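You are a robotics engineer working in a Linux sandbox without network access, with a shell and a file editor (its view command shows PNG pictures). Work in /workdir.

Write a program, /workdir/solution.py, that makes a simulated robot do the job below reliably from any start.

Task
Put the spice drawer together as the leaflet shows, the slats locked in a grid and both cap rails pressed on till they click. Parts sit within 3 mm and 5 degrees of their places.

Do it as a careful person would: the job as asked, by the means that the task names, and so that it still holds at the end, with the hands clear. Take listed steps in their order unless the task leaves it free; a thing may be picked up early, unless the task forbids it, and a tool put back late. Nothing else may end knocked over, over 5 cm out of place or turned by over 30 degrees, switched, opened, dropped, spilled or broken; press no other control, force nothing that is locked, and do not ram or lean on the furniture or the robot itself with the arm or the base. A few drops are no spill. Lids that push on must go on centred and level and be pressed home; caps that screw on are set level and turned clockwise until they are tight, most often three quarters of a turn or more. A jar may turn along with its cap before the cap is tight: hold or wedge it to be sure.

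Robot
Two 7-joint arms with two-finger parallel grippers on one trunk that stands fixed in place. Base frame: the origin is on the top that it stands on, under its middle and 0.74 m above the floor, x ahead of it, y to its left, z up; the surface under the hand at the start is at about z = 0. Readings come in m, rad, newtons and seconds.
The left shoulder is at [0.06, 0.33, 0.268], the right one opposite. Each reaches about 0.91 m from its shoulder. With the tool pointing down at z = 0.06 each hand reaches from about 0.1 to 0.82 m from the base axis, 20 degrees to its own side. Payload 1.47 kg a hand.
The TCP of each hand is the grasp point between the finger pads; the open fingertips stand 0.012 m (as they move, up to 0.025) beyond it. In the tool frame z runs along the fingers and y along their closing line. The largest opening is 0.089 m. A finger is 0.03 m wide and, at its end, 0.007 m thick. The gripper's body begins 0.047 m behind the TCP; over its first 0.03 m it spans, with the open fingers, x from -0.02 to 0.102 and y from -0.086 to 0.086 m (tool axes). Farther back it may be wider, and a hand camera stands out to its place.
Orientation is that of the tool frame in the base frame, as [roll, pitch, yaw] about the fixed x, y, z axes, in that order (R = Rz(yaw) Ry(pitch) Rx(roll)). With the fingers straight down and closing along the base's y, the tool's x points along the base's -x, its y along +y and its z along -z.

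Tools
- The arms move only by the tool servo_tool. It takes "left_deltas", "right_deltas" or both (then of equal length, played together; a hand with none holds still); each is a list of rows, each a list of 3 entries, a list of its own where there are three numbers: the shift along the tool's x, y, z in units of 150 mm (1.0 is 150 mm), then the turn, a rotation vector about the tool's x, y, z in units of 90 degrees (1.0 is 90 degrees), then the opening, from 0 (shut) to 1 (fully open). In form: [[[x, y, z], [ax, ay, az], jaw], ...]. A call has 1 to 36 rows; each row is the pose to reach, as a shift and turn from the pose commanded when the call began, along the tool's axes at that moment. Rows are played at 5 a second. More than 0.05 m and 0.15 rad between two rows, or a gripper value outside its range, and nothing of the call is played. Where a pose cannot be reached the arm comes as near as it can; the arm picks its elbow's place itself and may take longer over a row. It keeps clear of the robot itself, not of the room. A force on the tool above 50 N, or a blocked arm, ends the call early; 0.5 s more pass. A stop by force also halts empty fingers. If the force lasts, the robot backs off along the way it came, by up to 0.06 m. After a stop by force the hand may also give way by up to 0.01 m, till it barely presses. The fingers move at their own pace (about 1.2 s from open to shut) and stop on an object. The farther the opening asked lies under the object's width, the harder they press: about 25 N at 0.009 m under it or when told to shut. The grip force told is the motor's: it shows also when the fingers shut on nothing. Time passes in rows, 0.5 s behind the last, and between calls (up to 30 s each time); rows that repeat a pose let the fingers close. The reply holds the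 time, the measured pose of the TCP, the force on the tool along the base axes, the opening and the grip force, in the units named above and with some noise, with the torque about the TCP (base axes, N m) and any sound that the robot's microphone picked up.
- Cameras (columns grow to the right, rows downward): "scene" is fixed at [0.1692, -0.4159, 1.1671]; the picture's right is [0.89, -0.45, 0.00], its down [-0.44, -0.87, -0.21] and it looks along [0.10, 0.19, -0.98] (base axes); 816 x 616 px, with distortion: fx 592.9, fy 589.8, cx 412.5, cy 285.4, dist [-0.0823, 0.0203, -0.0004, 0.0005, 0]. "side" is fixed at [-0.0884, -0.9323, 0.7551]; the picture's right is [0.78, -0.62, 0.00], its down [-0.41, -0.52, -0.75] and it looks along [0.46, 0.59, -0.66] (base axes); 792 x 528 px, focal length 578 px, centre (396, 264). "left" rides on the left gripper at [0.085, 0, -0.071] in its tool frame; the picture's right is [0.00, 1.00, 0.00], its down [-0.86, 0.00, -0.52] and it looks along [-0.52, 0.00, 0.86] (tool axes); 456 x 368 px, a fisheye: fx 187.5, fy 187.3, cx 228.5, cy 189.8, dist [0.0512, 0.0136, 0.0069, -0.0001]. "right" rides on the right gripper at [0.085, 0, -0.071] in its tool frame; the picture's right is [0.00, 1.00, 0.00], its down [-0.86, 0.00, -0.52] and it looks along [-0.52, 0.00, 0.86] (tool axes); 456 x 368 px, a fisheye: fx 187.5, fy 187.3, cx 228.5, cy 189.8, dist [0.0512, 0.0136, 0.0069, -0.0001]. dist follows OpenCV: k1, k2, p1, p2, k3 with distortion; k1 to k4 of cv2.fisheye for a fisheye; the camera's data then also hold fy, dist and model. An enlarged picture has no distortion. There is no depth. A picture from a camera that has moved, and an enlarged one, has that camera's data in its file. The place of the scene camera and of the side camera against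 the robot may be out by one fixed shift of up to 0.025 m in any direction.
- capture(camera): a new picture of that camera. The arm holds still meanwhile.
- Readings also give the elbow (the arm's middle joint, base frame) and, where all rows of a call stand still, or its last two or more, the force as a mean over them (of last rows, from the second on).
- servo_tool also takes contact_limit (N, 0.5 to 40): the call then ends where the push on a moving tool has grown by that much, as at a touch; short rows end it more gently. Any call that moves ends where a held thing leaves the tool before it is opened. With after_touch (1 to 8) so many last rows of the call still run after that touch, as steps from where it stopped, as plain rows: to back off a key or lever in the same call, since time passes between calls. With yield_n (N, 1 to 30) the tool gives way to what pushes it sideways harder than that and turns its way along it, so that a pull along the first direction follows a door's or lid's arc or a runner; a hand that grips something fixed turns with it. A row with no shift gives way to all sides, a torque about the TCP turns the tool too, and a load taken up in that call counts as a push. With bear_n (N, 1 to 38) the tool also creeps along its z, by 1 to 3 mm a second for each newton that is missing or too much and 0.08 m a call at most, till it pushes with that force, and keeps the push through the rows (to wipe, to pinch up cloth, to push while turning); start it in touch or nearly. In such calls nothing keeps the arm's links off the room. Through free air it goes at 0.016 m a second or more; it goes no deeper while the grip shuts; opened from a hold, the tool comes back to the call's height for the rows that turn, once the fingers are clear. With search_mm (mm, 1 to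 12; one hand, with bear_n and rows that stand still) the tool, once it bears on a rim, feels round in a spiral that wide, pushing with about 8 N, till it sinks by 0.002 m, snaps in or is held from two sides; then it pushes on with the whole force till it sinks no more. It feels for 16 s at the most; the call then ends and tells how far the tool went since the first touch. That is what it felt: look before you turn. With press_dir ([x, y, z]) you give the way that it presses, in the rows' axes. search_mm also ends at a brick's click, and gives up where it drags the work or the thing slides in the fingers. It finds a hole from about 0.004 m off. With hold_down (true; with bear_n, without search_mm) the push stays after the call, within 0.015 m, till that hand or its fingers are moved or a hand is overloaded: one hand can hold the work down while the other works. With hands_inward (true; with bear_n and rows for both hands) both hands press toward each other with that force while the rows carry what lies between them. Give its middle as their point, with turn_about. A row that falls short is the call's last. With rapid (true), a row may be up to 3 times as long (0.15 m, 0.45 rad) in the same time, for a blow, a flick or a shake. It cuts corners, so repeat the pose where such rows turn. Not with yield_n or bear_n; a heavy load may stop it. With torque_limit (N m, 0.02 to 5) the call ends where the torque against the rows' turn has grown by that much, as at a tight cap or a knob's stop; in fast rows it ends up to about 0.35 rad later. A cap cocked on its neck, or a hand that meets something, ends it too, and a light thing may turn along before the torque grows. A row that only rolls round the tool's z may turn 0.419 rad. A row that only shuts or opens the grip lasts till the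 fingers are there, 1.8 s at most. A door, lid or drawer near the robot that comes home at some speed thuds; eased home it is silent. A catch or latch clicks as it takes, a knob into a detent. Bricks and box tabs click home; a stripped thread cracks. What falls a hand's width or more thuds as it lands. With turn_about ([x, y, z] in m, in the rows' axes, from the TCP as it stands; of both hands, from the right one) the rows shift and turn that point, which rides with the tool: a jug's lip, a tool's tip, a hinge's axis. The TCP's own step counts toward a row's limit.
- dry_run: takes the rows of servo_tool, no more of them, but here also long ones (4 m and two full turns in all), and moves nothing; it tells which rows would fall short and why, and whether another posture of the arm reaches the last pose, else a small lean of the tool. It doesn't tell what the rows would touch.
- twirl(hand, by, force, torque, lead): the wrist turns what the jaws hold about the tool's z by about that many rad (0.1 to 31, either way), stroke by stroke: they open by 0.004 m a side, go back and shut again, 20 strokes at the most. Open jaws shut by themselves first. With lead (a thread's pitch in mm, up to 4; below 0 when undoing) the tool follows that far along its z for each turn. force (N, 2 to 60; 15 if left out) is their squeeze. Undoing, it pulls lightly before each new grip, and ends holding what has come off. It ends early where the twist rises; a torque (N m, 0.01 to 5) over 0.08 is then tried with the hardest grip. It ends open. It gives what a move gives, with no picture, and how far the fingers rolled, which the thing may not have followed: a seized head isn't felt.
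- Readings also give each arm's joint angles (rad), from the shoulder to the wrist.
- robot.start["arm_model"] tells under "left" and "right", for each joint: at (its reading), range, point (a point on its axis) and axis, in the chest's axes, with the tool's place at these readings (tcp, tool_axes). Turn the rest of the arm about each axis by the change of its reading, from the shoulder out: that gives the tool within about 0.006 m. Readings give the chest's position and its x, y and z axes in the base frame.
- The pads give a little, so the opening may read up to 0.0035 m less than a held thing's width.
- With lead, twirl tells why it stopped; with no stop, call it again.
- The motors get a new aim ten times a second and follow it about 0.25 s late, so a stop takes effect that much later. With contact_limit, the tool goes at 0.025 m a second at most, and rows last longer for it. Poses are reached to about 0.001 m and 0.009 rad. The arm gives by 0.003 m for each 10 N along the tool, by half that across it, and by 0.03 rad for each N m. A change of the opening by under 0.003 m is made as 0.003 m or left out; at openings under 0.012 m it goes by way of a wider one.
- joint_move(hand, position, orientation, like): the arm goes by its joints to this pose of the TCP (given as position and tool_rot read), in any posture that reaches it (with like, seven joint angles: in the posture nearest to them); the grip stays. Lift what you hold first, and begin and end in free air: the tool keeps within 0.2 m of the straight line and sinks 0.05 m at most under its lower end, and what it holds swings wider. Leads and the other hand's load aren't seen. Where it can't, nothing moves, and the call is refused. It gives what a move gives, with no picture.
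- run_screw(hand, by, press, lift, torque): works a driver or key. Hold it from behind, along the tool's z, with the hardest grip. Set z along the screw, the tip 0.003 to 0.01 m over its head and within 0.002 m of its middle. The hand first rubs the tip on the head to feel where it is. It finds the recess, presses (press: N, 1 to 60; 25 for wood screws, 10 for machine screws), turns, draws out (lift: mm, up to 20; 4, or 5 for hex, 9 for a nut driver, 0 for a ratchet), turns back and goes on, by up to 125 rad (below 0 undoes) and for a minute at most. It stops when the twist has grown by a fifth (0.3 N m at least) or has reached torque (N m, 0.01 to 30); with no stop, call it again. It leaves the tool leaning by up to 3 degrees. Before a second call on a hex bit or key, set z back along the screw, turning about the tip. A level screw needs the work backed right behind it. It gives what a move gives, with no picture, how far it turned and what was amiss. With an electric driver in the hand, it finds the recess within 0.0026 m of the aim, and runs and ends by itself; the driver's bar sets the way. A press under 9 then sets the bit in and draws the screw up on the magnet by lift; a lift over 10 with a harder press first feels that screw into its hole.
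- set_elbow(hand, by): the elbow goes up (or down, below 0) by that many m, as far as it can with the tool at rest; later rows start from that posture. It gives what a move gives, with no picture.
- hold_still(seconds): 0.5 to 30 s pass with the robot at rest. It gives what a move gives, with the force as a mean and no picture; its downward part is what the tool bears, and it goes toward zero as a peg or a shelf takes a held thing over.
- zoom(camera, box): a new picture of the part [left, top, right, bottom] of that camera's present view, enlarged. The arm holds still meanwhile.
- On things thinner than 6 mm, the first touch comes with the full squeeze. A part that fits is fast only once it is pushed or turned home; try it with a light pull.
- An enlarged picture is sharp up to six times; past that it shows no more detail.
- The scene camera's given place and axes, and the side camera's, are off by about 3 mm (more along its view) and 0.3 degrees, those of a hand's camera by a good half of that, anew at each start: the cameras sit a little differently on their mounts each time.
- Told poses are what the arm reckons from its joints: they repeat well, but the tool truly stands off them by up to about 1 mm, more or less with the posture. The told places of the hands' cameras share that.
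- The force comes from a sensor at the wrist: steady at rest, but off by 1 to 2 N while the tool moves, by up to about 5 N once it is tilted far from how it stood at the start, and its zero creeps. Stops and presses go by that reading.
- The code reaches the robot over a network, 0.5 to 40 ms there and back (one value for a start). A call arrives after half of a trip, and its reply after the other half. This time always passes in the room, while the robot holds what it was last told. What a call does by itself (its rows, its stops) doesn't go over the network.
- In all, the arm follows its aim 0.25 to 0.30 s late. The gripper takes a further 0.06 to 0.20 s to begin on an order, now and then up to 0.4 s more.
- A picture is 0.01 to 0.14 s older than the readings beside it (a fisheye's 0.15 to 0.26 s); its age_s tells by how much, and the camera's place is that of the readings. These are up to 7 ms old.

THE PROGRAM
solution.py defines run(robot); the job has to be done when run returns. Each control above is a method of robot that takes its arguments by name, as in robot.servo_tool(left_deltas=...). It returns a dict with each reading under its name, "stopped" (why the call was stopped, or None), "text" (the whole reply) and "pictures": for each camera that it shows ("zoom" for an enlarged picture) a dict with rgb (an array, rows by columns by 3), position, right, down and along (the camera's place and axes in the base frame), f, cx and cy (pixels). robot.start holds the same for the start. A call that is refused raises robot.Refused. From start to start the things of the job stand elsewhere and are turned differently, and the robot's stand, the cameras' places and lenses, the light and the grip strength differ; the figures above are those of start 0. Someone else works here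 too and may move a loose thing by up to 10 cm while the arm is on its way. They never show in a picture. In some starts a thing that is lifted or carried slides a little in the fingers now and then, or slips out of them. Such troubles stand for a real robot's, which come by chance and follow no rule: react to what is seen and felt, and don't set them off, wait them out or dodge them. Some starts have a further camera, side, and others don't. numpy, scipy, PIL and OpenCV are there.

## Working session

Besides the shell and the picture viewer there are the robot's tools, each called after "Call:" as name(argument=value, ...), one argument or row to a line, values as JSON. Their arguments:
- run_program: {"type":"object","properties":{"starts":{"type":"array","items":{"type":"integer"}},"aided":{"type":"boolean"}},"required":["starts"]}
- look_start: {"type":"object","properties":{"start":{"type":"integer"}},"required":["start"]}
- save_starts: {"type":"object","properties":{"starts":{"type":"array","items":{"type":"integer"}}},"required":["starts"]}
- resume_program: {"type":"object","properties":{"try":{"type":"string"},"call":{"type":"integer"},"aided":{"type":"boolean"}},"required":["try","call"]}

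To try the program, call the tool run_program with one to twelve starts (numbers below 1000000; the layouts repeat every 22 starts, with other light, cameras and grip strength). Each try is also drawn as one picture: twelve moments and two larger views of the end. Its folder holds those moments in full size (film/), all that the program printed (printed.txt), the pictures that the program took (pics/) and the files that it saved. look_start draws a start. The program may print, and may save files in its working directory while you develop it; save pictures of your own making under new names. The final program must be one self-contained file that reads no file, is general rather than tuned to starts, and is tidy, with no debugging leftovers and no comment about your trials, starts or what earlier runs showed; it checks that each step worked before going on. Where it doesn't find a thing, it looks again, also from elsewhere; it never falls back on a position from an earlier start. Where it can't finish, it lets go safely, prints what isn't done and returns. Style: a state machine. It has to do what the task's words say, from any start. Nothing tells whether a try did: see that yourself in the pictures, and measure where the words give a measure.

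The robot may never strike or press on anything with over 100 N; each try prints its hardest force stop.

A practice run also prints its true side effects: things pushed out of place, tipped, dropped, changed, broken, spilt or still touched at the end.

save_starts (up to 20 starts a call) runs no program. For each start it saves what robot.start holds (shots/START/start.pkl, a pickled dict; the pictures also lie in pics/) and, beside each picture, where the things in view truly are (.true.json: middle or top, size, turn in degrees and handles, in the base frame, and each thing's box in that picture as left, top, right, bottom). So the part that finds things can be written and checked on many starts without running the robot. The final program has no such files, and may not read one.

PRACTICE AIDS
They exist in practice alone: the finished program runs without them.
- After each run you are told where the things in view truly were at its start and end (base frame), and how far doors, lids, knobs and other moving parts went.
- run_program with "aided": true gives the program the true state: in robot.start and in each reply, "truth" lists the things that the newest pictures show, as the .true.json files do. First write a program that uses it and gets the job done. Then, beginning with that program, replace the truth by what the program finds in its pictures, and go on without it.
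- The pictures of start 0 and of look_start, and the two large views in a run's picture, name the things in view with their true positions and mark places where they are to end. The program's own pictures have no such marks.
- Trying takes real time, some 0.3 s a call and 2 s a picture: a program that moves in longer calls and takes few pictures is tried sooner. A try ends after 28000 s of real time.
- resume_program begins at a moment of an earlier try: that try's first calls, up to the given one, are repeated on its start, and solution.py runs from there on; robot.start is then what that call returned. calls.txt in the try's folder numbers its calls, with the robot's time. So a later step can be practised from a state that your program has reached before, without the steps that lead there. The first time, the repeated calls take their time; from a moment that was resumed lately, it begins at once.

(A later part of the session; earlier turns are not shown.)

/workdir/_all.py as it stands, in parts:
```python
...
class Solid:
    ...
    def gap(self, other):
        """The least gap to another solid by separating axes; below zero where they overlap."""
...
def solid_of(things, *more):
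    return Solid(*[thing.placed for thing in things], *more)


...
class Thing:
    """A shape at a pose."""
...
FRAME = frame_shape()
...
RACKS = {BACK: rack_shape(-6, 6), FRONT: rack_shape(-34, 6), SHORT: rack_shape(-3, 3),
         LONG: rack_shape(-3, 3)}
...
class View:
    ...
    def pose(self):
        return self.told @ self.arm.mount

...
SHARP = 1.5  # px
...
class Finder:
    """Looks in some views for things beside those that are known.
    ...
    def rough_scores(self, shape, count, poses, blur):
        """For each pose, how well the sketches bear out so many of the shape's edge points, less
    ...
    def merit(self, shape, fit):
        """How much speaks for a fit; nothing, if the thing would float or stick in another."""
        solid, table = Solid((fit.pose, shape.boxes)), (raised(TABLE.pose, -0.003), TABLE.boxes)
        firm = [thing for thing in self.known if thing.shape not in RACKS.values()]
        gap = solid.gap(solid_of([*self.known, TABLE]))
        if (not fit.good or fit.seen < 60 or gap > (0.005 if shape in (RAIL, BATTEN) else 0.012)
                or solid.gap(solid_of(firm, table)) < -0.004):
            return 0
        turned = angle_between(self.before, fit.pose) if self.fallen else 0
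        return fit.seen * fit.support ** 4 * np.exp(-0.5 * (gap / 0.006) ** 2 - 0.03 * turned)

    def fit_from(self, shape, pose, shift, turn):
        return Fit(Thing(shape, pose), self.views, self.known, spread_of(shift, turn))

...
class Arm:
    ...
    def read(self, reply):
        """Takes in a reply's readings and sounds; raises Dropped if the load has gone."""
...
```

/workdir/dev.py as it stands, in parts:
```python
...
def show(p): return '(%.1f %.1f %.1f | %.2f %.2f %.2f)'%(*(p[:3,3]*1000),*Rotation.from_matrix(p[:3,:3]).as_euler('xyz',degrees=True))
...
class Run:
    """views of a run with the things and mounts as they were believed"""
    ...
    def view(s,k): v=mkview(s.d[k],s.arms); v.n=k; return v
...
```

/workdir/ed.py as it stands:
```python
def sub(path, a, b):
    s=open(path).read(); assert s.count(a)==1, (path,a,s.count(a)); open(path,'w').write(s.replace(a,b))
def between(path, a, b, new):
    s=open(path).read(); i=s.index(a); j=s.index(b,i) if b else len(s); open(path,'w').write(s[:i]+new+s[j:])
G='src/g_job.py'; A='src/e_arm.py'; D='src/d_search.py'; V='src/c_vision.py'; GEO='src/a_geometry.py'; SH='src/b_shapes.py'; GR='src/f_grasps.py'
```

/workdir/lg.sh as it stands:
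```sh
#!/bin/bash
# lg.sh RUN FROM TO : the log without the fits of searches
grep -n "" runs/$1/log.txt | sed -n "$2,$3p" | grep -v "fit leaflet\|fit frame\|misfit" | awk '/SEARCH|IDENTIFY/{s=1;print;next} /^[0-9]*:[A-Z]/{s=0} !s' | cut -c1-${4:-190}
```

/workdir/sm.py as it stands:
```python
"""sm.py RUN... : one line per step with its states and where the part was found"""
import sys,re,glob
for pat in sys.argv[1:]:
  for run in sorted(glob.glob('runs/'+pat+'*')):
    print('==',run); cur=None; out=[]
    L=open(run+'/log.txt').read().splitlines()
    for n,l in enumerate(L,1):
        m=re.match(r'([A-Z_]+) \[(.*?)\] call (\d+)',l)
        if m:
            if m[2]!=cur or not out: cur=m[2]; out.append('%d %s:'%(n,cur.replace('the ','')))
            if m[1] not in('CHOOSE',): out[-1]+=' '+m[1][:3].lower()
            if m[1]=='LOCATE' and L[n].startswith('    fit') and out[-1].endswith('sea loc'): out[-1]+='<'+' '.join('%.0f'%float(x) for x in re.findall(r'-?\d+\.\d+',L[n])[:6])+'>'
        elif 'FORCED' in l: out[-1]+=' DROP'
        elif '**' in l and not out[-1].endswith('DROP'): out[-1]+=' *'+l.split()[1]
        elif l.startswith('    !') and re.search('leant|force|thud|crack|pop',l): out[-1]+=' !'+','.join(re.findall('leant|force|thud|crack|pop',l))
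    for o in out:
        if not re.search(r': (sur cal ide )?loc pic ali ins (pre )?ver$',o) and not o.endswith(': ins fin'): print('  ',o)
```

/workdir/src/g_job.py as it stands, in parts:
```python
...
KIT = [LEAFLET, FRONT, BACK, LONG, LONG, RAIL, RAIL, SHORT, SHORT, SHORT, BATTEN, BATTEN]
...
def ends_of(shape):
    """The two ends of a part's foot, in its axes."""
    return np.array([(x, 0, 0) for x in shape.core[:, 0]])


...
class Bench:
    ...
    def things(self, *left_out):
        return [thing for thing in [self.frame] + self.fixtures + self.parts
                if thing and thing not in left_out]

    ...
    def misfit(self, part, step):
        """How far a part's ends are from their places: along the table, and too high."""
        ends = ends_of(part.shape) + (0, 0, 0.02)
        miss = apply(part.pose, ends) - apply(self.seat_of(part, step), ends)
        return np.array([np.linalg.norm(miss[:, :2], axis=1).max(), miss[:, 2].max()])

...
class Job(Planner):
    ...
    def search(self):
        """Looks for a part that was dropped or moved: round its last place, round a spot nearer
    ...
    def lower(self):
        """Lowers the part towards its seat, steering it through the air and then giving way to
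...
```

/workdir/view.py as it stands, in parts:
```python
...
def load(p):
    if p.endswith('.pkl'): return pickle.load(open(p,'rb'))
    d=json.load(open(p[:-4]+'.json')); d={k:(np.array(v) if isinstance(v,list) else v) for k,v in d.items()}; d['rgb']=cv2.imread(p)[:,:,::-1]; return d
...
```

Call:
run_program(
  starts=[18,19,21,13],
)

```text
start 18: the program ran to its end; ended at 1567 s after 643 calls; force stops 1, the hardest at 54 N; side effects: none; picture: runs/052_start18/film.png
truly, at the start (base frame, m): drawer back panel middle [0.33, 0.025, 0.04], turned 180.0 degrees; spice drawer front middle [0.33, -0.499, 0.055], turned 0.0 degrees; short divider slat middle [0.33, 0.078, 0.032], turned 0.0 degrees; short divider slat middle [0.33, 0.126, 0.032], turned 0.0 degrees; short divider slat middle [0.33, 0.174, 0.032], turned 0.0 degrees; long divider slat middle [0.33, -0.385, 0.032], turned 0.0 degrees; long divider slat middle [0.33, -0.433, 0.032], turned 0.0 degrees; cap rail middle [0.341, 0.326, 0.007], turned 97.0 degrees; cap rail middle [0.336, -0.685, 0.007], turned -114.0 degrees; drawer leaflet middle [0.593, -0.079, 0.133], turned -90.0 degrees; drawer frame middle [0.315, -0.18, 0.046], turned -90.0 degrees
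truly, at the end (base frame, m): drawer back panel middle [0.42, -0.179, 0.043], turned 90.0 degrees; spice drawer front middle [0.189, -0.18, 0.058], turned -90.0 degrees; short divider slat middle [0.33, 0.078, 0.032], turned 0.0 degrees; short divider slat middle [0.33, 0.126, 0.032], turned 0.0 degrees; short divider slat middle [0.33, 0.174, 0.032], turned 0.0 degrees; long divider slat middle [0.33, -0.385, 0.032], turned 0.0 degrees; long divider slat middle [0.33, -0.433, 0.032], turned 0.0 degrees; cap rail middle [0.309, -0.022, 0.012], turned -91.0 degrees; cap rail middle [0.315, -0.318, 0.086], turned -90.0 degrees
Not done: the left cap rail
extra {'choose': -6, 'locate': 6, 'pick': -5, 'align': -5, 'insert': -6, 'verify': -2, 'press': 1, 'DROPPED': 1, 'search': 12, 'dislodge': 10, 'BLOCKED': 1, 'recover': 1} t=1567 cpu=664

start 19: the program ran to its end; ended at 1417 s after 571 calls; force stops 0; side effects: none; picture: runs/052_start19/film.png
truly, at the start (base frame, m): drawer back panel middle [0.33, 0.025, 0.04], turned 180.0 degrees; spice drawer front middle [0.33, -0.499, 0.055], turned 0.0 degrees; short divider slat middle [0.33, 0.078, 0.032], turned 0.0 degrees; short divider slat middle [0.33, 0.126, 0.032], turned 0.0 degrees; short divider slat middle [0.33, 0.174, 0.032], turned 0.0 degrees; long divider slat middle [0.33, -0.385, 0.032], turned 0.0 degrees; long divider slat middle [0.33, -0.433, 0.032], turned 0.0 degrees; cap rail middle [0.345, 0.309, 0.007], turned -128.0 degrees; cap rail middle [0.415, -0.616, 0.007], turned -58.0 degrees; drawer leaflet middle [0.597, -0.149, 0.133], turned -85.0 degrees; drawer frame middle [0.315, -0.18, 0.046], turned -90.0 degrees
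truly, at the end (base frame, m): drawer back panel middle [0.419, -0.181, 0.043], turned 90.0 degrees; spice drawer front middle [0.189, -0.181, 0.058], turned -90.0 degrees; short divider slat middle [0.33, 0.078, 0.032], turned 0.0 degrees; short divider slat middle [0.33, 0.126, 0.032], turned 0.0 degrees; short divider slat middle [0.33, 0.174, 0.032], turned 0.0 degrees; long divider slat middle [0.33, -0.385, 0.032], turned 0.0 degrees; long divider slat middle [0.33, -0.433, 0.032], turned 0.0 degrees; cap rail middle [0.315, -0.042, 0.086], turned -90.0 degrees; cap rail middle [0.315, -0.318, 0.086], turned -90.0 degrees
The drawer is assembled.
extra {'survey': 2, 'identify': 2, 'choose': -5, 'locate': 4, 'pick': -1, 'align': -4, 'insert': -5, 'verify': -4, 'DROPPED': 1, 'search': 9, 'dislodge': 4, 'hand_over': 1} t=1417 cpu=534

start 21: the program ran to its end; ended at 747 s after 339 calls; force stops 0; side effects: none; picture: runs/052_start21/film.png
truly, at the start (base frame, m): drawer back panel middle [0.33, 0.025, 0.04], turned -180.0 degrees; spice drawer front middle [0.33, -0.499, 0.055], turned 0.0 degrees; short divider slat middle [0.33, 0.078, 0.032], turned 0.0 degrees; short divider slat middle [0.33, 0.126, 0.032], turned 0.0 degrees; short divider slat middle [0.33, 0.174, 0.032], turned 0.0 degrees; long divider slat middle [0.33, -0.385, 0.032], turned 0.0 degrees; long divider slat middle [0.33, -0.433, 0.032], turned 0.0 degrees; cap rail middle [0.363, 0.26, 0.007], turned -105.0 degrees; cap rail middle [0.416, -0.572, 0.007], turned 85.0 degrees; drawer leaflet middle [0.608, -0.187, 0.133], turned -87.0 degrees; drawer frame middle [0.315, -0.18, 0.046], turned -90.0 degrees
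truly, at the end (base frame, m): drawer back panel middle [0.419, -0.18, 0.043], turned 90.0 degrees; spice drawer front middle [0.188, -0.179, 0.058], turned -90.0 degrees; short divider slat middle [0.33, 0.078, 0.032], turned 0.0 degrees; short divider slat middle [0.33, 0.126, 0.032], turned 0.0 degrees; short divider slat middle [0.33, 0.174, 0.032], turned 0.0 degrees; long divider slat middle [0.33, -0.385, 0.032], turned 0.0 degrees; long divider slat middle [0.33, -0.433, 0.032], turned 0.0 degrees; cap rail middle [0.314, -0.042, 0.086], turned -90.0 degrees; cap rail middle [0.315, -0.318, 0.086], turned 90.0 degrees
The drawer is assembled.
extra {'survey': 1, 'identify': 1, 'choose': -5, 'locate': -2, 'pick': -3, 'align': -4, 'insert': -5, 'verify': -5, 'DROPPED': 1, 'search': 2, 'dislodge': 1, 'restage': 1} t=747 cpu=137

start 13: the program ran to its end; ended at 786 s after 364 calls; force stops 0; side effects: none; picture: runs/052_start13/film.png
truly, at the start (base frame, m): drawer back panel middle [0.33, 0.025, 0.04], turned 180.0 degrees; spice drawer front middle [0.33, -0.499, 0.055], turned 0.0 degrees; short divider slat middle [0.33, 0.078, 0.032], turned 0.0 degrees; short divider slat middle [0.33, 0.126, 0.032], turned 0.0 degrees; short divider slat middle [0.33, 0.174, 0.032], turned 0.0 degrees; long divider slat middle [0.33, -0.385, 0.032], turned 0.0 degrees; long divider slat middle [0.33, -0.433, 0.032], turned 0.0 degrees; cap rail middle [0.35, 0.251, 0.007], turned -95.0 degrees; cap rail middle [0.385, -0.622, 0.007], turned -83.0 degrees; drawer leaflet middle [0.599, -0.097, 0.133], turned -84.0 degrees; drawer frame middle [0.315, -0.18, 0.046], turned -90.0 degrees
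truly, at the end (base frame, m): drawer back panel middle [0.419, -0.181, 0.043], turned 90.0 degrees; spice drawer front middle [0.188, -0.179, 0.058], turned -90.0 degrees; short divider slat middle [0.33, 0.078, 0.032], turned 0.0 degrees; short divider slat middle [0.33, 0.126, 0.032], turned 0.0 degrees; short divider slat middle [0.33, 0.174, 0.032], turned 0.0 degrees; long divider slat middle [0.33, -0.385, 0.032], turned 0.0 degrees; long divider slat middle [0.33, -0.433, 0.032], turned 0.0 degrees; cap rail middle [0.315, -0.042, 0.086], turned 90.0 degrees; cap rail middle [0.315, -0.318, 0.086], turned 90.0 degrees
The drawer is assembled.
extra {'choose': -5, 'locate': -2, 'pick': -3, 'align': -3, 'insert': -5, 'verify': -5, 'restage': 1, 'DROPPED': 1, 'search': 2, 'dislodge': 1, 'hand_over': 3} t=786 cpu=168
```

```bash
cd /workdir; python sm.py 052 2>&1 | cut -c1-900; n=$(grep -n "FORCED DROP" runs/052_start18/log.txt | cut -d: -f1); ./lg.sh 052_start18 $n 2000 170 | grep -v "^[0-9]*:LOCATE" | head -70
```

```text
== runs/052_start13
   284 left cap rail: loc pic res loc pic ali DROP sea loc dis sea loc<371 -2 10 -82 1 180> pic han ali han han ali ins pre ver
== runs/052_start18
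   143 left cap rail: loc pic ali DROP sea ver loc sea loc dis sea loc dis sea loc dis sea loc dis sea loc dis sea ver pre !force *Blocked rec sea ver pre ver loc dis sea loc dis sea loc dis sea loc dis sea loc dis fin
== runs/052_start19
   1 back panel: sur cal ide sur ide sur ide loc pic ali ins ver
   248 left cap rail: loc pic ali DROP sea loc dis sea sea loc<371 -22 23 0 10 1> pic loc dis sea ver loc sea loc<194 -147 113 77 0 -90> pic sea loc dis sea loc<196 -147 114 69 -0 -90> pic sea loc dis sea loc<378 -28 18 -90 -1 0> pic han ali ins pre ver
== runs/052_start21
   1 back panel: sur cal ide sur ide loc pic ali ins ver
   151 left cap rail: loc pic ali DROP sea loc dis sea loc<379 -13 1 0 -0 -180> pic res loc pic ali ins pre ver
149:    FORCED DROP (309.7 -15.2 89.8 | 0.21 -0.01 179.88)
150:    ** Dropped ['(319.7 -15.0 117.3 | 179.79 -0.11 -0.11)', '(280.4 -559.8 329.7 | 179.79 0.00 0.11)']
151:SEARCH [the left cap rail] call 187 t=379 cpu=46
209:VERIFY [the left cap rail] call 209 t=423 cpu=61
210:    fit cap rail v45-46 (314.3 -33.2 78.7 | 0.00 0.21 -0.10) step [-0.3  2.3  2.9  0.   3.8  3.4] sup 0.57 end 0.55 n 322 ev 72
211:    fit cap rail v45-46 (314.0 -43.5 79.5 | 0.02 -0.00 -0.12) step [-0.4 -1.4  0.5  0.4 -0.  -0.9] sup 0.28 end 0.59 n 385 ev -28
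214:    fit cap rail v47-47 (317.3 -29.6 77.7 | 0.00 0.15 -0.24) step [ 3.   3.5 -0.9  0.  -1.1 -2.5] sup 0.36 end 0.52 n 153 ev 1
215:SEARCH [the left cap rail] call 218 t=478 cpu=80
265:DISLODGE [the left cap rail] call 240 t=521 cpu=113
266:      feel False (374.0 -29.1 107.0 | 179.91 -0.11 179.91) [ 0.   -0.3   0.    0.05 -0.01  0.02]
267:SEARCH [the left cap rail] call 247 t=570 cpu=114
314:DISLODGE [the left cap rail] call 267 t=600 cpu=152
315:      feel False (373.6 -28.4 107.6 | -179.79 0.00 179.91) [-0.1  -0.3  -0.2   0.06 -0.02  0.01]
316:SEARCH [the left cap rail] call 274 t=650 cpu=154
368:DISLODGE [the left cap rail] call 294 t=679 cpu=192
369:      feel False (374.6 -28.8 107.7 | -179.79 0.00 179.91) [-0.1  -0.2  -0.2   0.03 -0.01  0.01]
370:SEARCH [the left cap rail] call 301 t=729 cpu=194
424:DISLODGE [the left cap rail] call 321 t=759 cpu=251
425:      feel False (373.8 -29.0 108.2 | -179.79 0.00 179.91) [-0.3   0.   -0.5   0.   -0.05  0.01]
426:SEARCH [the left cap rail] call 328 t=808 cpu=254
492:DISLODGE [the left cap rail] call 348 t=838 cpu=317
493:      feel False (374.5 -28.7 108.7 | -179.91 0.00 179.79) [0.1  0.   0.   0.01 0.01 0.02]
494:SEARCH [the left cap rail] call 355 t=888 cpu=320
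556:VERIFY [the left cap rail] call 375 t=918 cpu=356
557:    fit cap rail v90-91 (314.2 -21.8 81.1 | -89.57 -0.12 179.88) step [ 1.3  0.2 -0.   7.6  1.2 -0.3] sup 0.58 end 0.37 n 434 ev 99
558:    fit cap rail v90-91 (314.1 -43.5 79.3 | -0.02 -0.02 179.89) step [ 0.4  1.4  0.3 -0.3 -0.4 -0.9] sup 0.28 end 0.73 n 385 ev -26
560:PRESS [the left cap rail] call 381 t=965 cpu=357
561:      feel True (314.8 -60.8 106.5 | -179.11 0.17 0.23) [-1.7   1.    1.9  -0.03 -0.14  0.01]
562:    short left 3 (315.0 -60.9 106.5 | -179.28 0.11 0.23) of (313.6 -60.8 89.2 | 180.00 0.00 -0.00) q [-0.923, -0.564, 1.834, 2.169, 0.681, 0.944, 0.51] 
563:    ! left stopped in row 3 (left hand): the force on the tool passed its limit at 54 N (the readings are from after the stop); the commanded pose is now the measured
564:    short left 3 (243.6 -61.4 107.0 | -179.11 0.29 0.29) of (244.1 -60.7 91.6 | 180.00 0.00 -0.00) q [-0.611, -0.52, 1.689, 2.293, 0.667, 0.918, 0.646] stopped in row
565:    ** Blocked ['(243.6 -61.4 107.0 | -179.11 0.29 0.29)', '(280.3 -560.1 329.7 | 179.91 0.06 -0.11)']
566:RECOVER [the left cap rail] call 398 t=990 cpu=357
567:SEARCH [the left cap rail] call 400 t=994 cpu=357
639:VERIFY [the left cap rail] call 422 t=1039 cpu=397
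640:    fit cap rail v99-100 (314.1 -23.2 79.5 | -82.35 -0.12 179.88) step [ 1.3 -0.5  0.2 14.1 -1.3  0.3] sup 0.60 end 0.42 n 434 ev 107
641:    fit cap rail v99-100 (314.1 -43.5 79.3 | -0.02 -0.01 179.87) step [ 0.6  1.5  0.3 -0.3 -0.1 -0.7] sup 0.29 end 0.66 n 385 ev -23
643:PRESS [the left cap rail] call 428 t=1086 cpu=398
644:      feel True (314.1 -63.1 72.8 | -179.79 0.00 0.11) [-1.5  -2.2   1.    0.02 -0.17  0.  ]
645:      feel True (244.3 -62.1 73.6 | 179.98 0.11 0.23) [-1.5  -0.8   0.8  -0.03 -0.23  0.  ]
646:      feel True (384.2 -63.1 72.7 | -179.79 0.00 0.00) [-1.6  -0.4   0.6  -0.05 -0.2   0.  ]
647:VERIFY [the left cap rail] call 472 t=1149 cpu=398
648:    fit cap rail v101-102 (313.7 -22.7 79.3 | -81.81 -0.09 179.94) step [ 0.4  0.1 -0.5  9.4 -0.9  0.7] sup 0.59 end 0.37 n 434 ev 106
649:    fit cap rail v101-102 (313.9 -42.9 79.2 | -0.00 -0.05 179.89) step [ 0.7  0.9  0.2 -0.1 -0.9 -0.4] sup 0.28 end 0.60 n 385 ev -28
652:DISLODGE [the left cap rail] call 476 t=1156 cpu=423
653:      feel True (374.9 -29.7 113.4 | -179.79 0.11 179.79) [-0.1  -0.1   0.3   0.04 -0.02  0.03]
654:      feel True (424.1 -31.0 114.4 | -179.79 0.11 179.74) [1.2  0.1  1.9  0.03 0.02 0.03]
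655:SEARCH [the left cap rail] call 488 t=1216 cpu=426
739:    dry: right hand would fall short: row 5, 6, 7 (row 5: the arm would meet the robot's body; short by 0.02 m and 0.209 rad; another posture of the arm reaches the l
740:    no reach right ['(91.6 -97.0 78.9 | 120.87 -9.51 86.03)', '(143.3 -95.5 48.6 | 120.87 -9.51 86.03)']
741:    dry: right hand would fall short: row 5, 6, 7 (row 5: the arm would meet the robot's body; short by 0.023 m and 0.227 rad; another posture of the arm reaches the 
742:    no reach right ['(90.9 -106.9 77.3 | 120.87 -9.51 86.03)', '(142.6 -105.3 46.9 | 120.87 -9.51 86.03)']
743:    dry: right hand would fall short: row 5, 6, 7 (row 5: the arm would meet the robot's body; short by 0.018 m and 0.175 rad; another posture of the arm reaches the 
744:    no reach right ['(92.2 -87.2 80.6 | 120.87 -9.51 86.03)', '(144.0 -85.7 50.2 | 120.87 -9.51 86.03)']
745:    dry: right hand would fall short: row 5, 6, 7 (row 5: the arm would meet the robot's body; short by 0.018 m and 0.175 rad; another posture of the arm reaches the 
746:    no reach right ['(90.1 -87.2 81.9 | 120.87 -9.51 86.03)', '(141.8 -85.7 51.5 | 120.87 -9.51 86.03)']
747:    dry: right hand would fall short: row 5, 6, 7 (row 5: the arm would meet the robot's body; short by 0.02 m and 0.209 rad; another posture of the arm reaches the l
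748:    no reach right ['(91.6 -97.0 78.9 | 120.87 -9.51 86.03)', '(143.3 -95.5 48.6 | 120.87 -9.51 86.03)']
749:    dry: right hand would fall short: row 5, 6, 7 (row 5: the arm would meet the robot's body; short by 0.016 m and 0.157 rad; another posture of the arm reaches the 
750:    no reach right ['(92.9 -77.3 82.2 | 120.87 -9.51 86.03)', '(144.7 -75.8 51.9 | 120.87 -9.51 86.03)']
751:    dry: right hand would fall short: row 5, 6, 7 (row 5: the arm would meet the robot's body; short by 0.021 m and 0.209 rad; another posture of the arm reaches the 
752:    no reach right ['(89.4 -97.1 80.2 | 120.87 -9.51 86.03)', '(141.1 -95.6 49.8 | 120.87 -9.51 86.03)']
753:    dry: right hand would fall short: row 5, 6, 7 (row 5: the arm would meet the robot's body; short by 0.016 m and 0.175 rad; another posture of the arm reaches the 
754:    no reach right ['(90.8 -77.4 83.5 | 120.87 -9.51 86.03)', '(142.5 -75.9 53.1 | 120.87 -9.51 86.03)']
755:    dry: right hand would fall short: row 5, 6, 7 (row 5: the arm would meet the robot's body; short by 0.023 m and 0.227 rad; another posture of the arm reaches the 
756:    no reach right ['(90.9 -106.9 77.3 | 120.87 -9.51 86.03)', '(142.6 -105.3 46.9 | 120.87 -9.51 86.03)']
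757:    dry: right hand would fall short: row 5, 6, 7 (row 5: the arm would meet the robot's body; short by 0.018 m and 0.175 rad; another posture of the arm reaches the 
758:    no reach right ['(92.2 -87.2 80.6 | 120.87 -9.51 86.03)', '(144.0 -85.7 50.2 | 120.87 -9.51 86.03)']
759:    dry: right hand would fall short: row 5, 6, 7 (row 5: the arm would meet the robot's body; short by 0.025 m and 0.244 rad; another posture of the arm reaches the 
760:    no reach right ['(88.7 -106.9 78.5 | 120.87 -9.51 86.03)', '(140.5 -105.4 48.2 | 120.87 -9.51 86.03)']
```

```bash
cd /workdir && cat > t41.py <<'EOF'
from dev import *
import re
lines_in_space=lambda *a: []
import dev; dev.lines_in_space=lambda *a: []
shapes=[FRAME,*KIT,*RACKS.values()]
def things_of(S): return [Thing(next(s for s in shapes if s.name==n and (n!='rack' or np.allclose(s.boxes,b))),p) for n,p,b in S['things']]
out=[]
for run in sorted(sum((glob.glob(f'runs/{p}_*') for p in sys.argv[1:]),[])):
    L=open(run+'/log.txt').read().splitlines(); S=pickle.load(open(run+'/states.pkl','rb')); R=Run(run)
    heads=[i for i,l in enumerate(L) if re.match('[A-Z]',l)]
    for k,s in enumerate(S[:-1]):
        if s['state']!='SEARCH' or S[k+1]['state'] not in ('LOCATE','VERIFY'): continue
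        m=re.search(r' v(\d+)-(\d+) ',' '.join(L[heads[k]:heads[k+1]]))
        if not m: continue
        views=[R.view(n) for n in range(int(m.group(1)),int(m.group(2))+1)]
        T=things_of(S[k+1]); part=T[S[k+1]['part']]; known=[t for t in T if t is not part]
        F=Finder(views,known,part.pose); f=F.fit_from(part.shape,part.pose,1,0.01)
        nov=F.rough_scores(part.shape,200,f.pose[None],SHARP)[0]
        seq=[x['state'][:3].lower() for x in S[k+1:k+5]]
        ok=(seq[:2]==['loc','pic'] and seq[2] in('ali','han','res')) or seq[:2]==['ver','cho'] or seq[:3]==['loc','loc','pic']
        out.append((nov,ok,run[5:],heads[k]+1,part.shape.name,f.support,f.end_support,show(part.pose),' '.join(seq)))
pickle.dump(out,open('t41.pkl','wb'))
out.sort(key=lambda r:r[0])
print(len(out),sum(r[1] for r in out))
for r in out[:48]: print('%5.0f %d %s:%d %s %.2f %.2f %s %s'%r)
EOF
timeout 550 python t41.py 046 048 052 047
```

```text
174 116
-1052 0 052_start18:151 cap rail 0.48 0.37 (314.6 -35.5 75.8 | 0.00 -0.00 -0.30) ver loc sea loc
 -448 1 048_start12:63 back panel 0.83 0.81 (581.2 -387.9 7.1 | 90.00 -0.47 91.67) loc pic han ali
 -421 0 048_start15:600 short slat 0.56 0.37 (299.1 14.7 23.5 | -90.00 0.35 179.44) loc dis loc pic
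 -102 0 052_start19:595 cap rail 0.54 0.51 (314.4 -37.2 81.1 | -90.00 -0.44 -0.23) loc dis sea loc
  -93 0 052_start19:447 cap rail 0.52 0.40 (316.1 -24.4 89.9 | 90.00 -1.23 0.26) ver loc sea loc
  -88 0 052_start18:316 cap rail 0.55 0.42 (314.5 -35.7 81.3 | 90.00 -0.14 179.92) loc dis sea loc
  -88 0 052_start19:786 cap rail 0.54 0.45 (314.2 -37.2 82.2 | -90.00 -1.01 -0.23) loc dis sea loc
  -85 0 052_start18:370 cap rail 0.55 0.33 (314.2 -35.8 81.4 | 90.00 -0.14 179.89) loc dis sea loc
  -85 0 052_start18:267 cap rail 0.56 0.35 (314.0 -35.7 81.2 | 90.00 -0.09 179.89) loc dis sea loc
  -84 0 052_start18:426 cap rail 0.55 0.31 (314.2 -35.6 81.4 | 90.00 -0.22 179.88) loc dis sea ver
  -81 0 052_start18:847 cap rail 0.67 0.42 (312.1 -35.1 82.7 | -89.99 -0.25 -0.06) loc dis sea loc
  -80 0 052_start18:915 cap rail 0.56 0.33 (314.4 -35.4 81.3 | 90.00 -0.08 179.90) loc dis fin
  -72 0 052_start18:215 cap rail 0.55 0.31 (313.9 -35.7 80.8 | -90.00 -0.01 -0.06) loc dis sea loc
  -70 0 052_start18:822 cap rail 0.58 0.58 (312.2 -35.9 81.9 | -90.00 0.46 -0.16) loc dis sea loc
  -69 0 052_start18:494 cap rail 0.46 0.39 (315.5 -21.8 81.4 | -90.00 -0.10 179.95) ver pre rec sea
  -66 1 048_start15:921 long slat 0.82 0.73 (380.9 -420.1 19.7 | -90.00 -0.27 12.63) loc pic han ali
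  -35 0 052_start18:567 cap rail 0.56 0.34 (315.5 -23.0 79.1 | -83.16 -0.13 179.81) ver pre ver loc
  -31 0 052_start19:694 cap rail 0.54 0.36 (196.6 -147.3 113.8 | 68.21 -0.09 -90.12) loc pic sea loc
   -4 0 052_start19:503 cap rail 0.55 0.37 (195.1 -146.4 113.6 | 77.54 0.04 -90.19) loc pic sea loc
   30 0 052_start18:655 cap rail 0.96 0.41 (146.4 -154.1 33.3 | 112.27 -9.51 86.03) loc dis sea loc
   52 0 048_start18:317 short slat 0.50 0.39 (322.2 9.9 37.3 | -130.34 -0.05 179.74) loc pic rec sea
   60 0 052_start13:297 cap rail 0.46 0.25 (331.2 -8.3 18.0 | -179.99 1.12 179.71) loc dis sea loc
   65 0 052_start19:356 cap rail 0.55 0.38 (371.6 -21.3 22.7 | 0.01 10.42 0.18) loc pic loc dis
   74 1 048_start11:200 short slat 0.48 0.41 (342.3 9.9 37.2 | -129.51 -0.28 179.91) loc loc pic han
   74 0 048_start18:209 short slat 0.58 0.43 (321.9 10.6 35.6 | -127.26 -0.28 179.71) loc pic rec sea
   77 0 048_start18:349 short slat 0.58 0.60 (322.0 -31.1 2.7 | 49.33 0.24 179.81) loc pic rec sea
   83 1 052_start19:895 cap rail 0.63 0.43 (377.5 -27.5 18.3 | -90.00 -0.56 -0.21) loc pic han ali
   89 0 048_start11:340 short slat 0.47 0.32 (387.8 274.0 63.8 | -143.13 -0.20 -33.37) loc pic sea sea
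   96 1 048_start12:214 short slat 0.66 0.50 (329.7 63.2 15.6 | 0.01 -0.02 -179.91) loc pic ali ins
  103 1 048_start18:413 short slat 0.55 0.58 (322.2 -31.0 2.3 | 49.58 0.01 179.78) loc pic res loc
  108 0 048_start18:263 short slat 0.55 0.57 (322.4 -30.9 3.2 | 49.40 0.52 179.80) loc pic rec sea
  111 0 046_start50:435 cap rail 0.69 0.52 (346.2 -345.1 12.6 | 90.00 0.36 0.45) loc dis loc pic
  112 0 046_start48:65 back panel 0.82 0.84 (314.3 32.1 22.8 | -62.18 0.15 -179.92) loc dis sea loc
  124 1 046_start50:40 back panel 0.89 0.85 (329.0 32.2 23.2 | -62.20 0.11 -179.98) loc pic han ali
  131 0 048_start18:371 short slat 0.60 0.61 (322.1 -31.2 2.6 | 49.65 -0.17 179.69) loc pic rec sea
  135 0 048_start18:296 short slat 0.61 0.65 (322.2 -31.2 2.6 | 49.66 0.19 179.76) loc pic rec sea
  146 0 046_start46:136 front 0.74 0.81 (315.2 -443.0 50.0 | 90.02 -0.02 2.72) loc dis sea loc
  148 0 048_start18:392 short slat 0.59 0.60 (321.9 -31.2 2.7 | 49.63 -0.26 179.67) loc pic rec sea
  151 1 046_start48:88 back panel 0.81 0.76 (270.0 31.9 22.4 | -61.86 0.04 179.88) loc pic han ali
  162 1 046_start46:158 front 0.73 0.78 (301.8 -443.7 50.1 | 90.04 -0.04 2.42) loc pic han sea
  162 1 046_start46:183 front 0.60 0.62 (180.6 -467.3 37.5 | 73.24 -1.35 1.90) loc pic han sea
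  164 1 048_start15:801 short slat 0.53 0.56 (314.4 -35.5 2.5 | -55.02 -0.05 -0.84) loc pic ali ins
  171 1 047_start4:96 front 0.69 0.75 (325.7 -466.8 18.0 | -34.93 -0.11 0.07) loc pic ali ins
  172 1 047_start10:137 front 0.76 0.76 (370.0 -503.3 9.4 | -66.59 0.09 0.09) loc pic han ali
  185 1 046_start45:265 front 0.63 0.56 (293.3 -450.1 89.3 | 114.15 1.20 -6.71) loc pic han ali
  191 1 047_start2:162 front 0.71 0.75 (331.2 -508.3 10.1 | -69.26 0.30 -0.69) loc pic han ali
  191 1 048_start14:473 short slat 0.60 0.58 (313.5 -182.8 8.5 | -0.02 0.20 -0.15) ver cho loc pic
  196 1 047_start5:105 front 0.68 0.60 (331.9 -4.6 16.4 | -22.68 0.27 -179.81) loc pic ali ins
```

```bash
cd /workdir && python - <<'EOF'
from ed import *
sub(D,'''        """How much speaks for a fit; nothing, if the thing would float or stick in another."""
''','''        """How much speaks for a fit; nothing, if the thing would float or stick in another, or if
        a weak fit has only borrowed the edges of known things."""
''')
sub(D,'''                or solid.gap(solid_of(firm, table)) < -0.004):
''','''                or solid.gap(solid_of(firm, table)) < -0.004
                or fit.support < 0.7 and self.rough_scores(shape, 200, fit.pose[None], SHARP) < 0):
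''')
sub(G,'''        ends = ends_of(part.shape) + (0, 0, 0.02)
''','''        ends = np.concatenate([ends_of(part.shape) + (0, 0, height) for height in (0.01, 0.03)])
''')
EOF
for r in 052_start19 052_start21 051_start19; do echo == $r; grep -n "" runs/$r/log.txt | awk '/CHOOSE/{exit} {print}' | grep "SURVEY\|mounts\|fit frame\|IDENT\|cap rail" | awk '!/fit cap rail/ || /sup 0\.[4-9]/' | cut -c1-175; done
```

```text
== 052_start19
1:SURVEY [the back panel] call 0 t=0 cpu=0
2:    fit frame v7-13 (314.7 -181.8 -0.7 | -0.10 0.09 179.83) step [ 0.  -0.5 -0.7 -1.8  1.6 -0.8] sup 0.69 end 0.73 n 2510 ev 850
3:    fit frame v7-13 (314.7 -181.8 -0.7 | -0.05 0.10 179.83) step [ 0.  -0.1  0.  -0.8  0.2  0.1] sup 0.69 end 0.73 n 2510 ev 846
5:    mounts ['(-0.4 -0.4 -3.7 | -0.09 -0.04 -0.02)', '(1.1 0.3 -0.2 | -0.05 0.04 0.01)'] (315.6 -181.3 0.0 | 0.00 0.00 -0.08)
6:IDENTIFY [the back panel] call 54 t=124 cpu=4
22:    fit cap rail v0-13 (344.6 308.2 -2.1 | 0.11 -0.22 -38.11) step [ 4.6 -0.  -0.1  2.  -3.9 -0.8] sup 0.74 end 0.63 n 1402 ev 544
23:    fit cap rail v0-13 (344.7 308.1 -2.1 | 0.00 -0.25 -38.12) step [ 0.2  0.   0.   0.  -0.5 -0.1] sup 0.74 end 0.64 n 1402 ev 544
24:    fit cap rail v0-13 (414.4 -619.1 0.2 | -1.78 -0.07 31.68) step [  7.4   1.2  -8.8 -31.   -1.   -8. ] sup 0.70 end 0.61 n 1019 ev 361
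25:    fit cap rail v0-13 (414.5 -618.6 -0.1 | -0.01 -0.00 31.64) step [ 0.4 -0.1 -0.3 -0.1  1.1 -0.7] sup 0.69 end 0.63 n 1018 ev 345
120:SURVEY [the back panel] call 54 t=124 cpu=47
121:IDENTIFY [the back panel] call 88 t=223 cpu=47
154:SURVEY [the back panel] call 88 t=223 cpu=57
155:IDENTIFY [the back panel] call 121 t=297 cpu=58
== 052_start21
1:SURVEY [the back panel] call 0 t=0 cpu=0
2:    fit frame v7-13 (314.1 -179.7 -0.5 | -0.14 -0.36 -179.53) step [-0.9 -0.5 -0.5 -2.5 -6.2  4. ] sup 0.66 end 0.62 n 2511 ev 773
3:    fit frame v7-13 (314.1 -179.7 -0.5 | -0.08 -0.38 -179.52) step [-0.  -0.1 -0.  -1.3 -0.3  0.1] sup 0.66 end 0.62 n 2508 ev 771
5:    mounts ['(0.5 -0.2 3.2 | -0.02 0.15 -0.17)', '(-1.3 0.1 -1.5 | -0.11 0.02 0.29)'] (314.3 -179.6 0.0 | 0.00 0.00 0.19)
6:IDENTIFY [the back panel] call 54 t=123 cpu=4
22:    fit cap rail v0-13 (361.3 260.1 -1.0 | 1.08 -0.05 165.10) step [  2.7   0.  -11.   18.8  -0.9   0.1] sup 0.74 end 0.70 n 1387 ev 537
23:    fit cap rail v0-13 (361.2 260.4 -1.2 | 0.01 -0.07 165.12) step [ 0.1  0.  -0.2  0.1 -0.3  0.2] sup 0.73 end 0.70 n 1384 ev 527
38:    fit cap rail v0-13 (374.3 -586.0 0.1 | -0.34 0.33 -4.79) step [ 2.   1.3 -8.9 -5.9  5.8 -5.6] sup 0.42 end 0.24 n 781 ev 54
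39:    fit cap rail v0-13 (394.1 -588.0 -1.7 | -0.45 0.48 -4.88) step [-2.3 -0.3 -1.7 -2.   2.7 -1.5] sup 0.41 end 0.07 n 800 ev 45
40:    fit cap rail v0-13 (376.3 -586.2 0.1 | -0.35 0.32 -4.81) step [ 0.   1.3 -8.9 -6.2  5.5 -5.8] sup 0.42 end 0.30 n 786 ev 56
41:    fit cap rail v0-13 (393.4 -588.0 -1.7 | -0.46 0.49 -4.88) step [-2.  -0.3 -1.7 -1.9  3.  -1.2] sup 0.41 end 0.09 n 800 ev 47
42:    fit cap rail v0-13 (391.9 -587.6 -0.6 | -0.29 0.27 -4.81) step [-0.   1.1 -9.6 -5.1  4.7 -5.8] sup 0.40 end 0.09 n 801 ev 42
43:    fit cap rail v0-13 (400.2 -588.6 -2.0 | -0.38 0.38 -4.86) step [ 1.  -0.2 -1.3 -1.6  1.9 -0.8] sup 0.41 end 0.09 n 807 ev 46
53:    fit cap rail v0-13 (356.6 225.4 8.0 | -0.17 0.06 0.14) step [-1.2 -0.8 -1.  -3.   1.   0.3] sup 0.40 end 0.29 n 1238 ev 58
55:    fit cap rail v0-13 (361.6 225.4 8.1 | -0.23 -0.01 0.11) step [-0.1 -0.8 -0.9 -4.  -0.1 -0.2] sup 0.40 end 0.23 n 1239 ev 57
63:SURVEY [the back panel] call 54 t=123 cpu=36
64:IDENTIFY [the back panel] call 88 t=222 cpu=37
65:    fit cap rail v22-35 (404.3 -570.2 -0.2 | -0.44 0.27 -4.99) step [ 3.2 -0.1 -4.2 -7.7  4.7 -9.5] sup 0.68 end 0.23 n 722 ev 238
66:    fit cap rail v22-35 (415.5 -571.3 -0.7 | -0.77 0.37 -5.04) step [-2.1 -0.1 -0.4 -5.6  1.8 -0.9] sup 0.74 end 0.72 n 736 ev 286
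67:    fit cap rail v22-35 (415.4 -571.1 -0.8 | -0.00 0.39 -5.04) step [-0.1 -0.  -0.1 -0.   0.3  0. ] sup 0.74 end 0.72 n 737 ev 284
== 051_start19
1:SURVEY [the back panel] call 0 t=0 cpu=0
2:    fit frame v7-13 (314.8 -181.9 -0.9 | -0.06 0.06 179.83) step [ 0.5 -0.8 -0.9 -1.   1.1  3.7] sup 0.69 end 0.74 n 2506 ev 854
3:    fit frame v7-13 (314.8 -181.9 -0.9 | -0.03 0.06 179.83) step [ 0.  -0.  -0.  -0.5  0.   0. ] sup 0.69 end 0.74 n 2504 ev 853
5:    mounts ['(-0.6 -0.4 -3.9 | -0.09 -0.03 -0.01)', '(1.1 0.3 -0.1 | -0.05 0.03 0.01)'] (315.6 -181.3 0.0 | 0.00 0.00 -0.08)
6:IDENTIFY [the back panel] call 54 t=124 cpu=4
22:    fit cap rail v0-13 (344.9 307.8 -1.7 | -0.01 -0.17 -38.10) step [-2.3 -0.5  0.3 -0.1 -3.  -9.5] sup 0.74 end 0.65 n 1402 ev 550
23:    fit cap rail v0-13 (344.9 307.8 -1.7 | 0.00 -0.22 -38.12) step [-0.1  0.  -0.  -0.  -0.8 -0.5] sup 0.74 end 0.65 n 1402 ev 551
30:    fit cap rail v0-13 (414.3 -618.9 0.5 | -1.58 -0.10 31.66) step [  4.4   1.   -8.5 -27.6  -1.7  -1.7] sup 0.71 end 0.60 n 1018 ev 365
31:    fit cap rail v0-13 (414.4 -618.6 0.2 | -0.01 -0.08 31.65) step [ 0.2 -0.1 -0.3 -0.1  0.3 -0.1] sup 0.70 end 0.61 n 1017 ev 354
159:SURVEY [the back panel] call 54 t=124 cpu=53
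160:IDENTIFY [the back panel] call 88 t=224 cpu=54
```

```bash
cd /workdir && ls && wc -l src/*.py && cat build.sh && grep -n "def merit" -A32 src/d_search.py src/c_vision.py | head -80
```

```text
_all.py
aided.py
aligns.pkl
build.sh
cases.py
collect.py
dev.py
drop.py
drops_1.pkl
drops_2.pkl
ed.py
hands.pkl
kin.py
lg.sh
lib.py
log.txt
mkresume.py
ph.py
pics
rails.pkl
res.sh
runs
shots
sm.py
solution.py
src
src_bak1
src_bak2
src_bak3
src_bak4
src_bak5
src_bak6
src_bak7
src_bak8
src_bak9
srch.py
start0
stuck.py
t1.py
t10.py
t11.py
t12.py
t13.py
t14.py
t14b.py
t15.py
t16.py
t17.py
t18.py
t19.py
t2.py
t20.py
t21.py
t22.py
t23.py
t24.py
t25.py
t26.py
t27.pkl
t27.py
t28.py
t29.py
t3.py
t30.py
t31.pkl
t31.py
t32.py
t33.py
t34.py
t35.py
t36.py
t37.py
t38.py
t39.py
t4.py
t40.py
t41.pkl
t41.py
t5.py
t6.py
t7.py
t8.py
t9.py
tail_dev.py
tail_drop.py
tail_gap.py
tail_probe.py
tail_try.py
v
view.py
   222 src/a_geometry.py
   108 src/b_shapes.py
   233 src/c_vision.py
   274 src/d_search.py
   270 src/e_arm.py
    74 src/f_grasps.py
   860 src/g_job.py
  2041 total
#!/bin/bash
# build.sh [extra files]: concatenates the sources into solution.py
cd /workdir
cat src/*.py "$@" > solution.py
src/d_search.py:224:    def merit(self, shape, fit):
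src/d_search.py-225-        """How much speaks for a fit; nothing, if the thing would float or stick in another, or if
src/d_search.py-226-        a weak fit has only borrowed the edges of known things."""
src/d_search.py-227-        solid, table = Solid((fit.pose, shape.boxes)), (raised(TABLE.pose, -0.003), TABLE.boxes)
src/d_search.py-228-        firm = [thing for thing in self.known if thing.shape not in RACKS.values()]
src/d_search.py-229-        gap = solid.gap(solid_of([*self.known, TABLE]))
src/d_search.py-230-        if (not fit.good or fit.seen < 60 or gap > (0.005 if shape in (RAIL, BATTEN) else 0.012)
src/d_search.py-231-                or solid.gap(solid_of(firm, table)) < -0.004
src/d_search.py-232-                or fit.support < 0.7 and self.rough_scores(shape, 200, fit.pose[None], SHARP) < 0):
src/d_search.py-233-            return 0
src/d_search.py-234-        turned = angle_between(self.before, fit.pose) if self.fallen else 0
src/d_search.py-235-        return fit.seen * fit.support ** 4 * np.exp(-0.5 * (gap / 0.006) ** 2 - 0.03 * turned)
src/d_search.py-236-
src/d_search.py-237-    def fit_from(self, shape, pose, shift, turn):
src/d_search.py-238-        return Fit(Thing(shape, pose), self.views, self.known, spread_of(shift, turn))
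src/d_search.py-239-
src/d_search.py-240-    def best_fit(self, shape, poses):
src/d_search.py-241-        """The fit with most merit that starts from one of the poses, or None."""
src/d_search.py-242-        fits, turn = [], (0.05, 0.02, 0.01) if self.fallen else (0.015, 0.01, 0.01)
src/d_search.py-243-        for pose in poses:
src/d_search.py-244-            fit = self.fit_from(shape, pose, 2.5, turn)
src/d_search.py-245-            if fit.support > 0.33 and not fit.sure:
src/d_search.py-246-                pose, = self.ranked(shape, slid(fit.pose[None], shape.high[0], 0.003), SHARP, 1)
src/d_search.py-247-                fit = max(fit, self.fit_from(shape, pose, 2.5, turn), key=lambda f: f.evidence)
src/d_search.py-248-            alikes = look_alikes(shape, fit.pose) if fit.support > 0.33 and self.fallen else ()
src/d_search.py-249-            rivals = [self.fit_from(shape, pose, 1.5, (0.04, 0.006, 0.006)) for pose in alikes]
src/d_search.py-250-            fits += [fit for fit in [fit] + rivals if self.merit(shape, fit)]
src/d_search.py-251-            if any(fit.sure for fit in fits):
src/d_search.py-252-                break
src/d_search.py-253-        return max(fits, default=None, key=lambda f: (1 + 0.2 * f.sure) * self.merit(shape, f))
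src/d_search.py-254-
src/d_search.py-255-    def settled(self, shape, fit):
src/d_search.py-256-        """The pose of a fit, not in the table, and squared unless the views speak against that.
```

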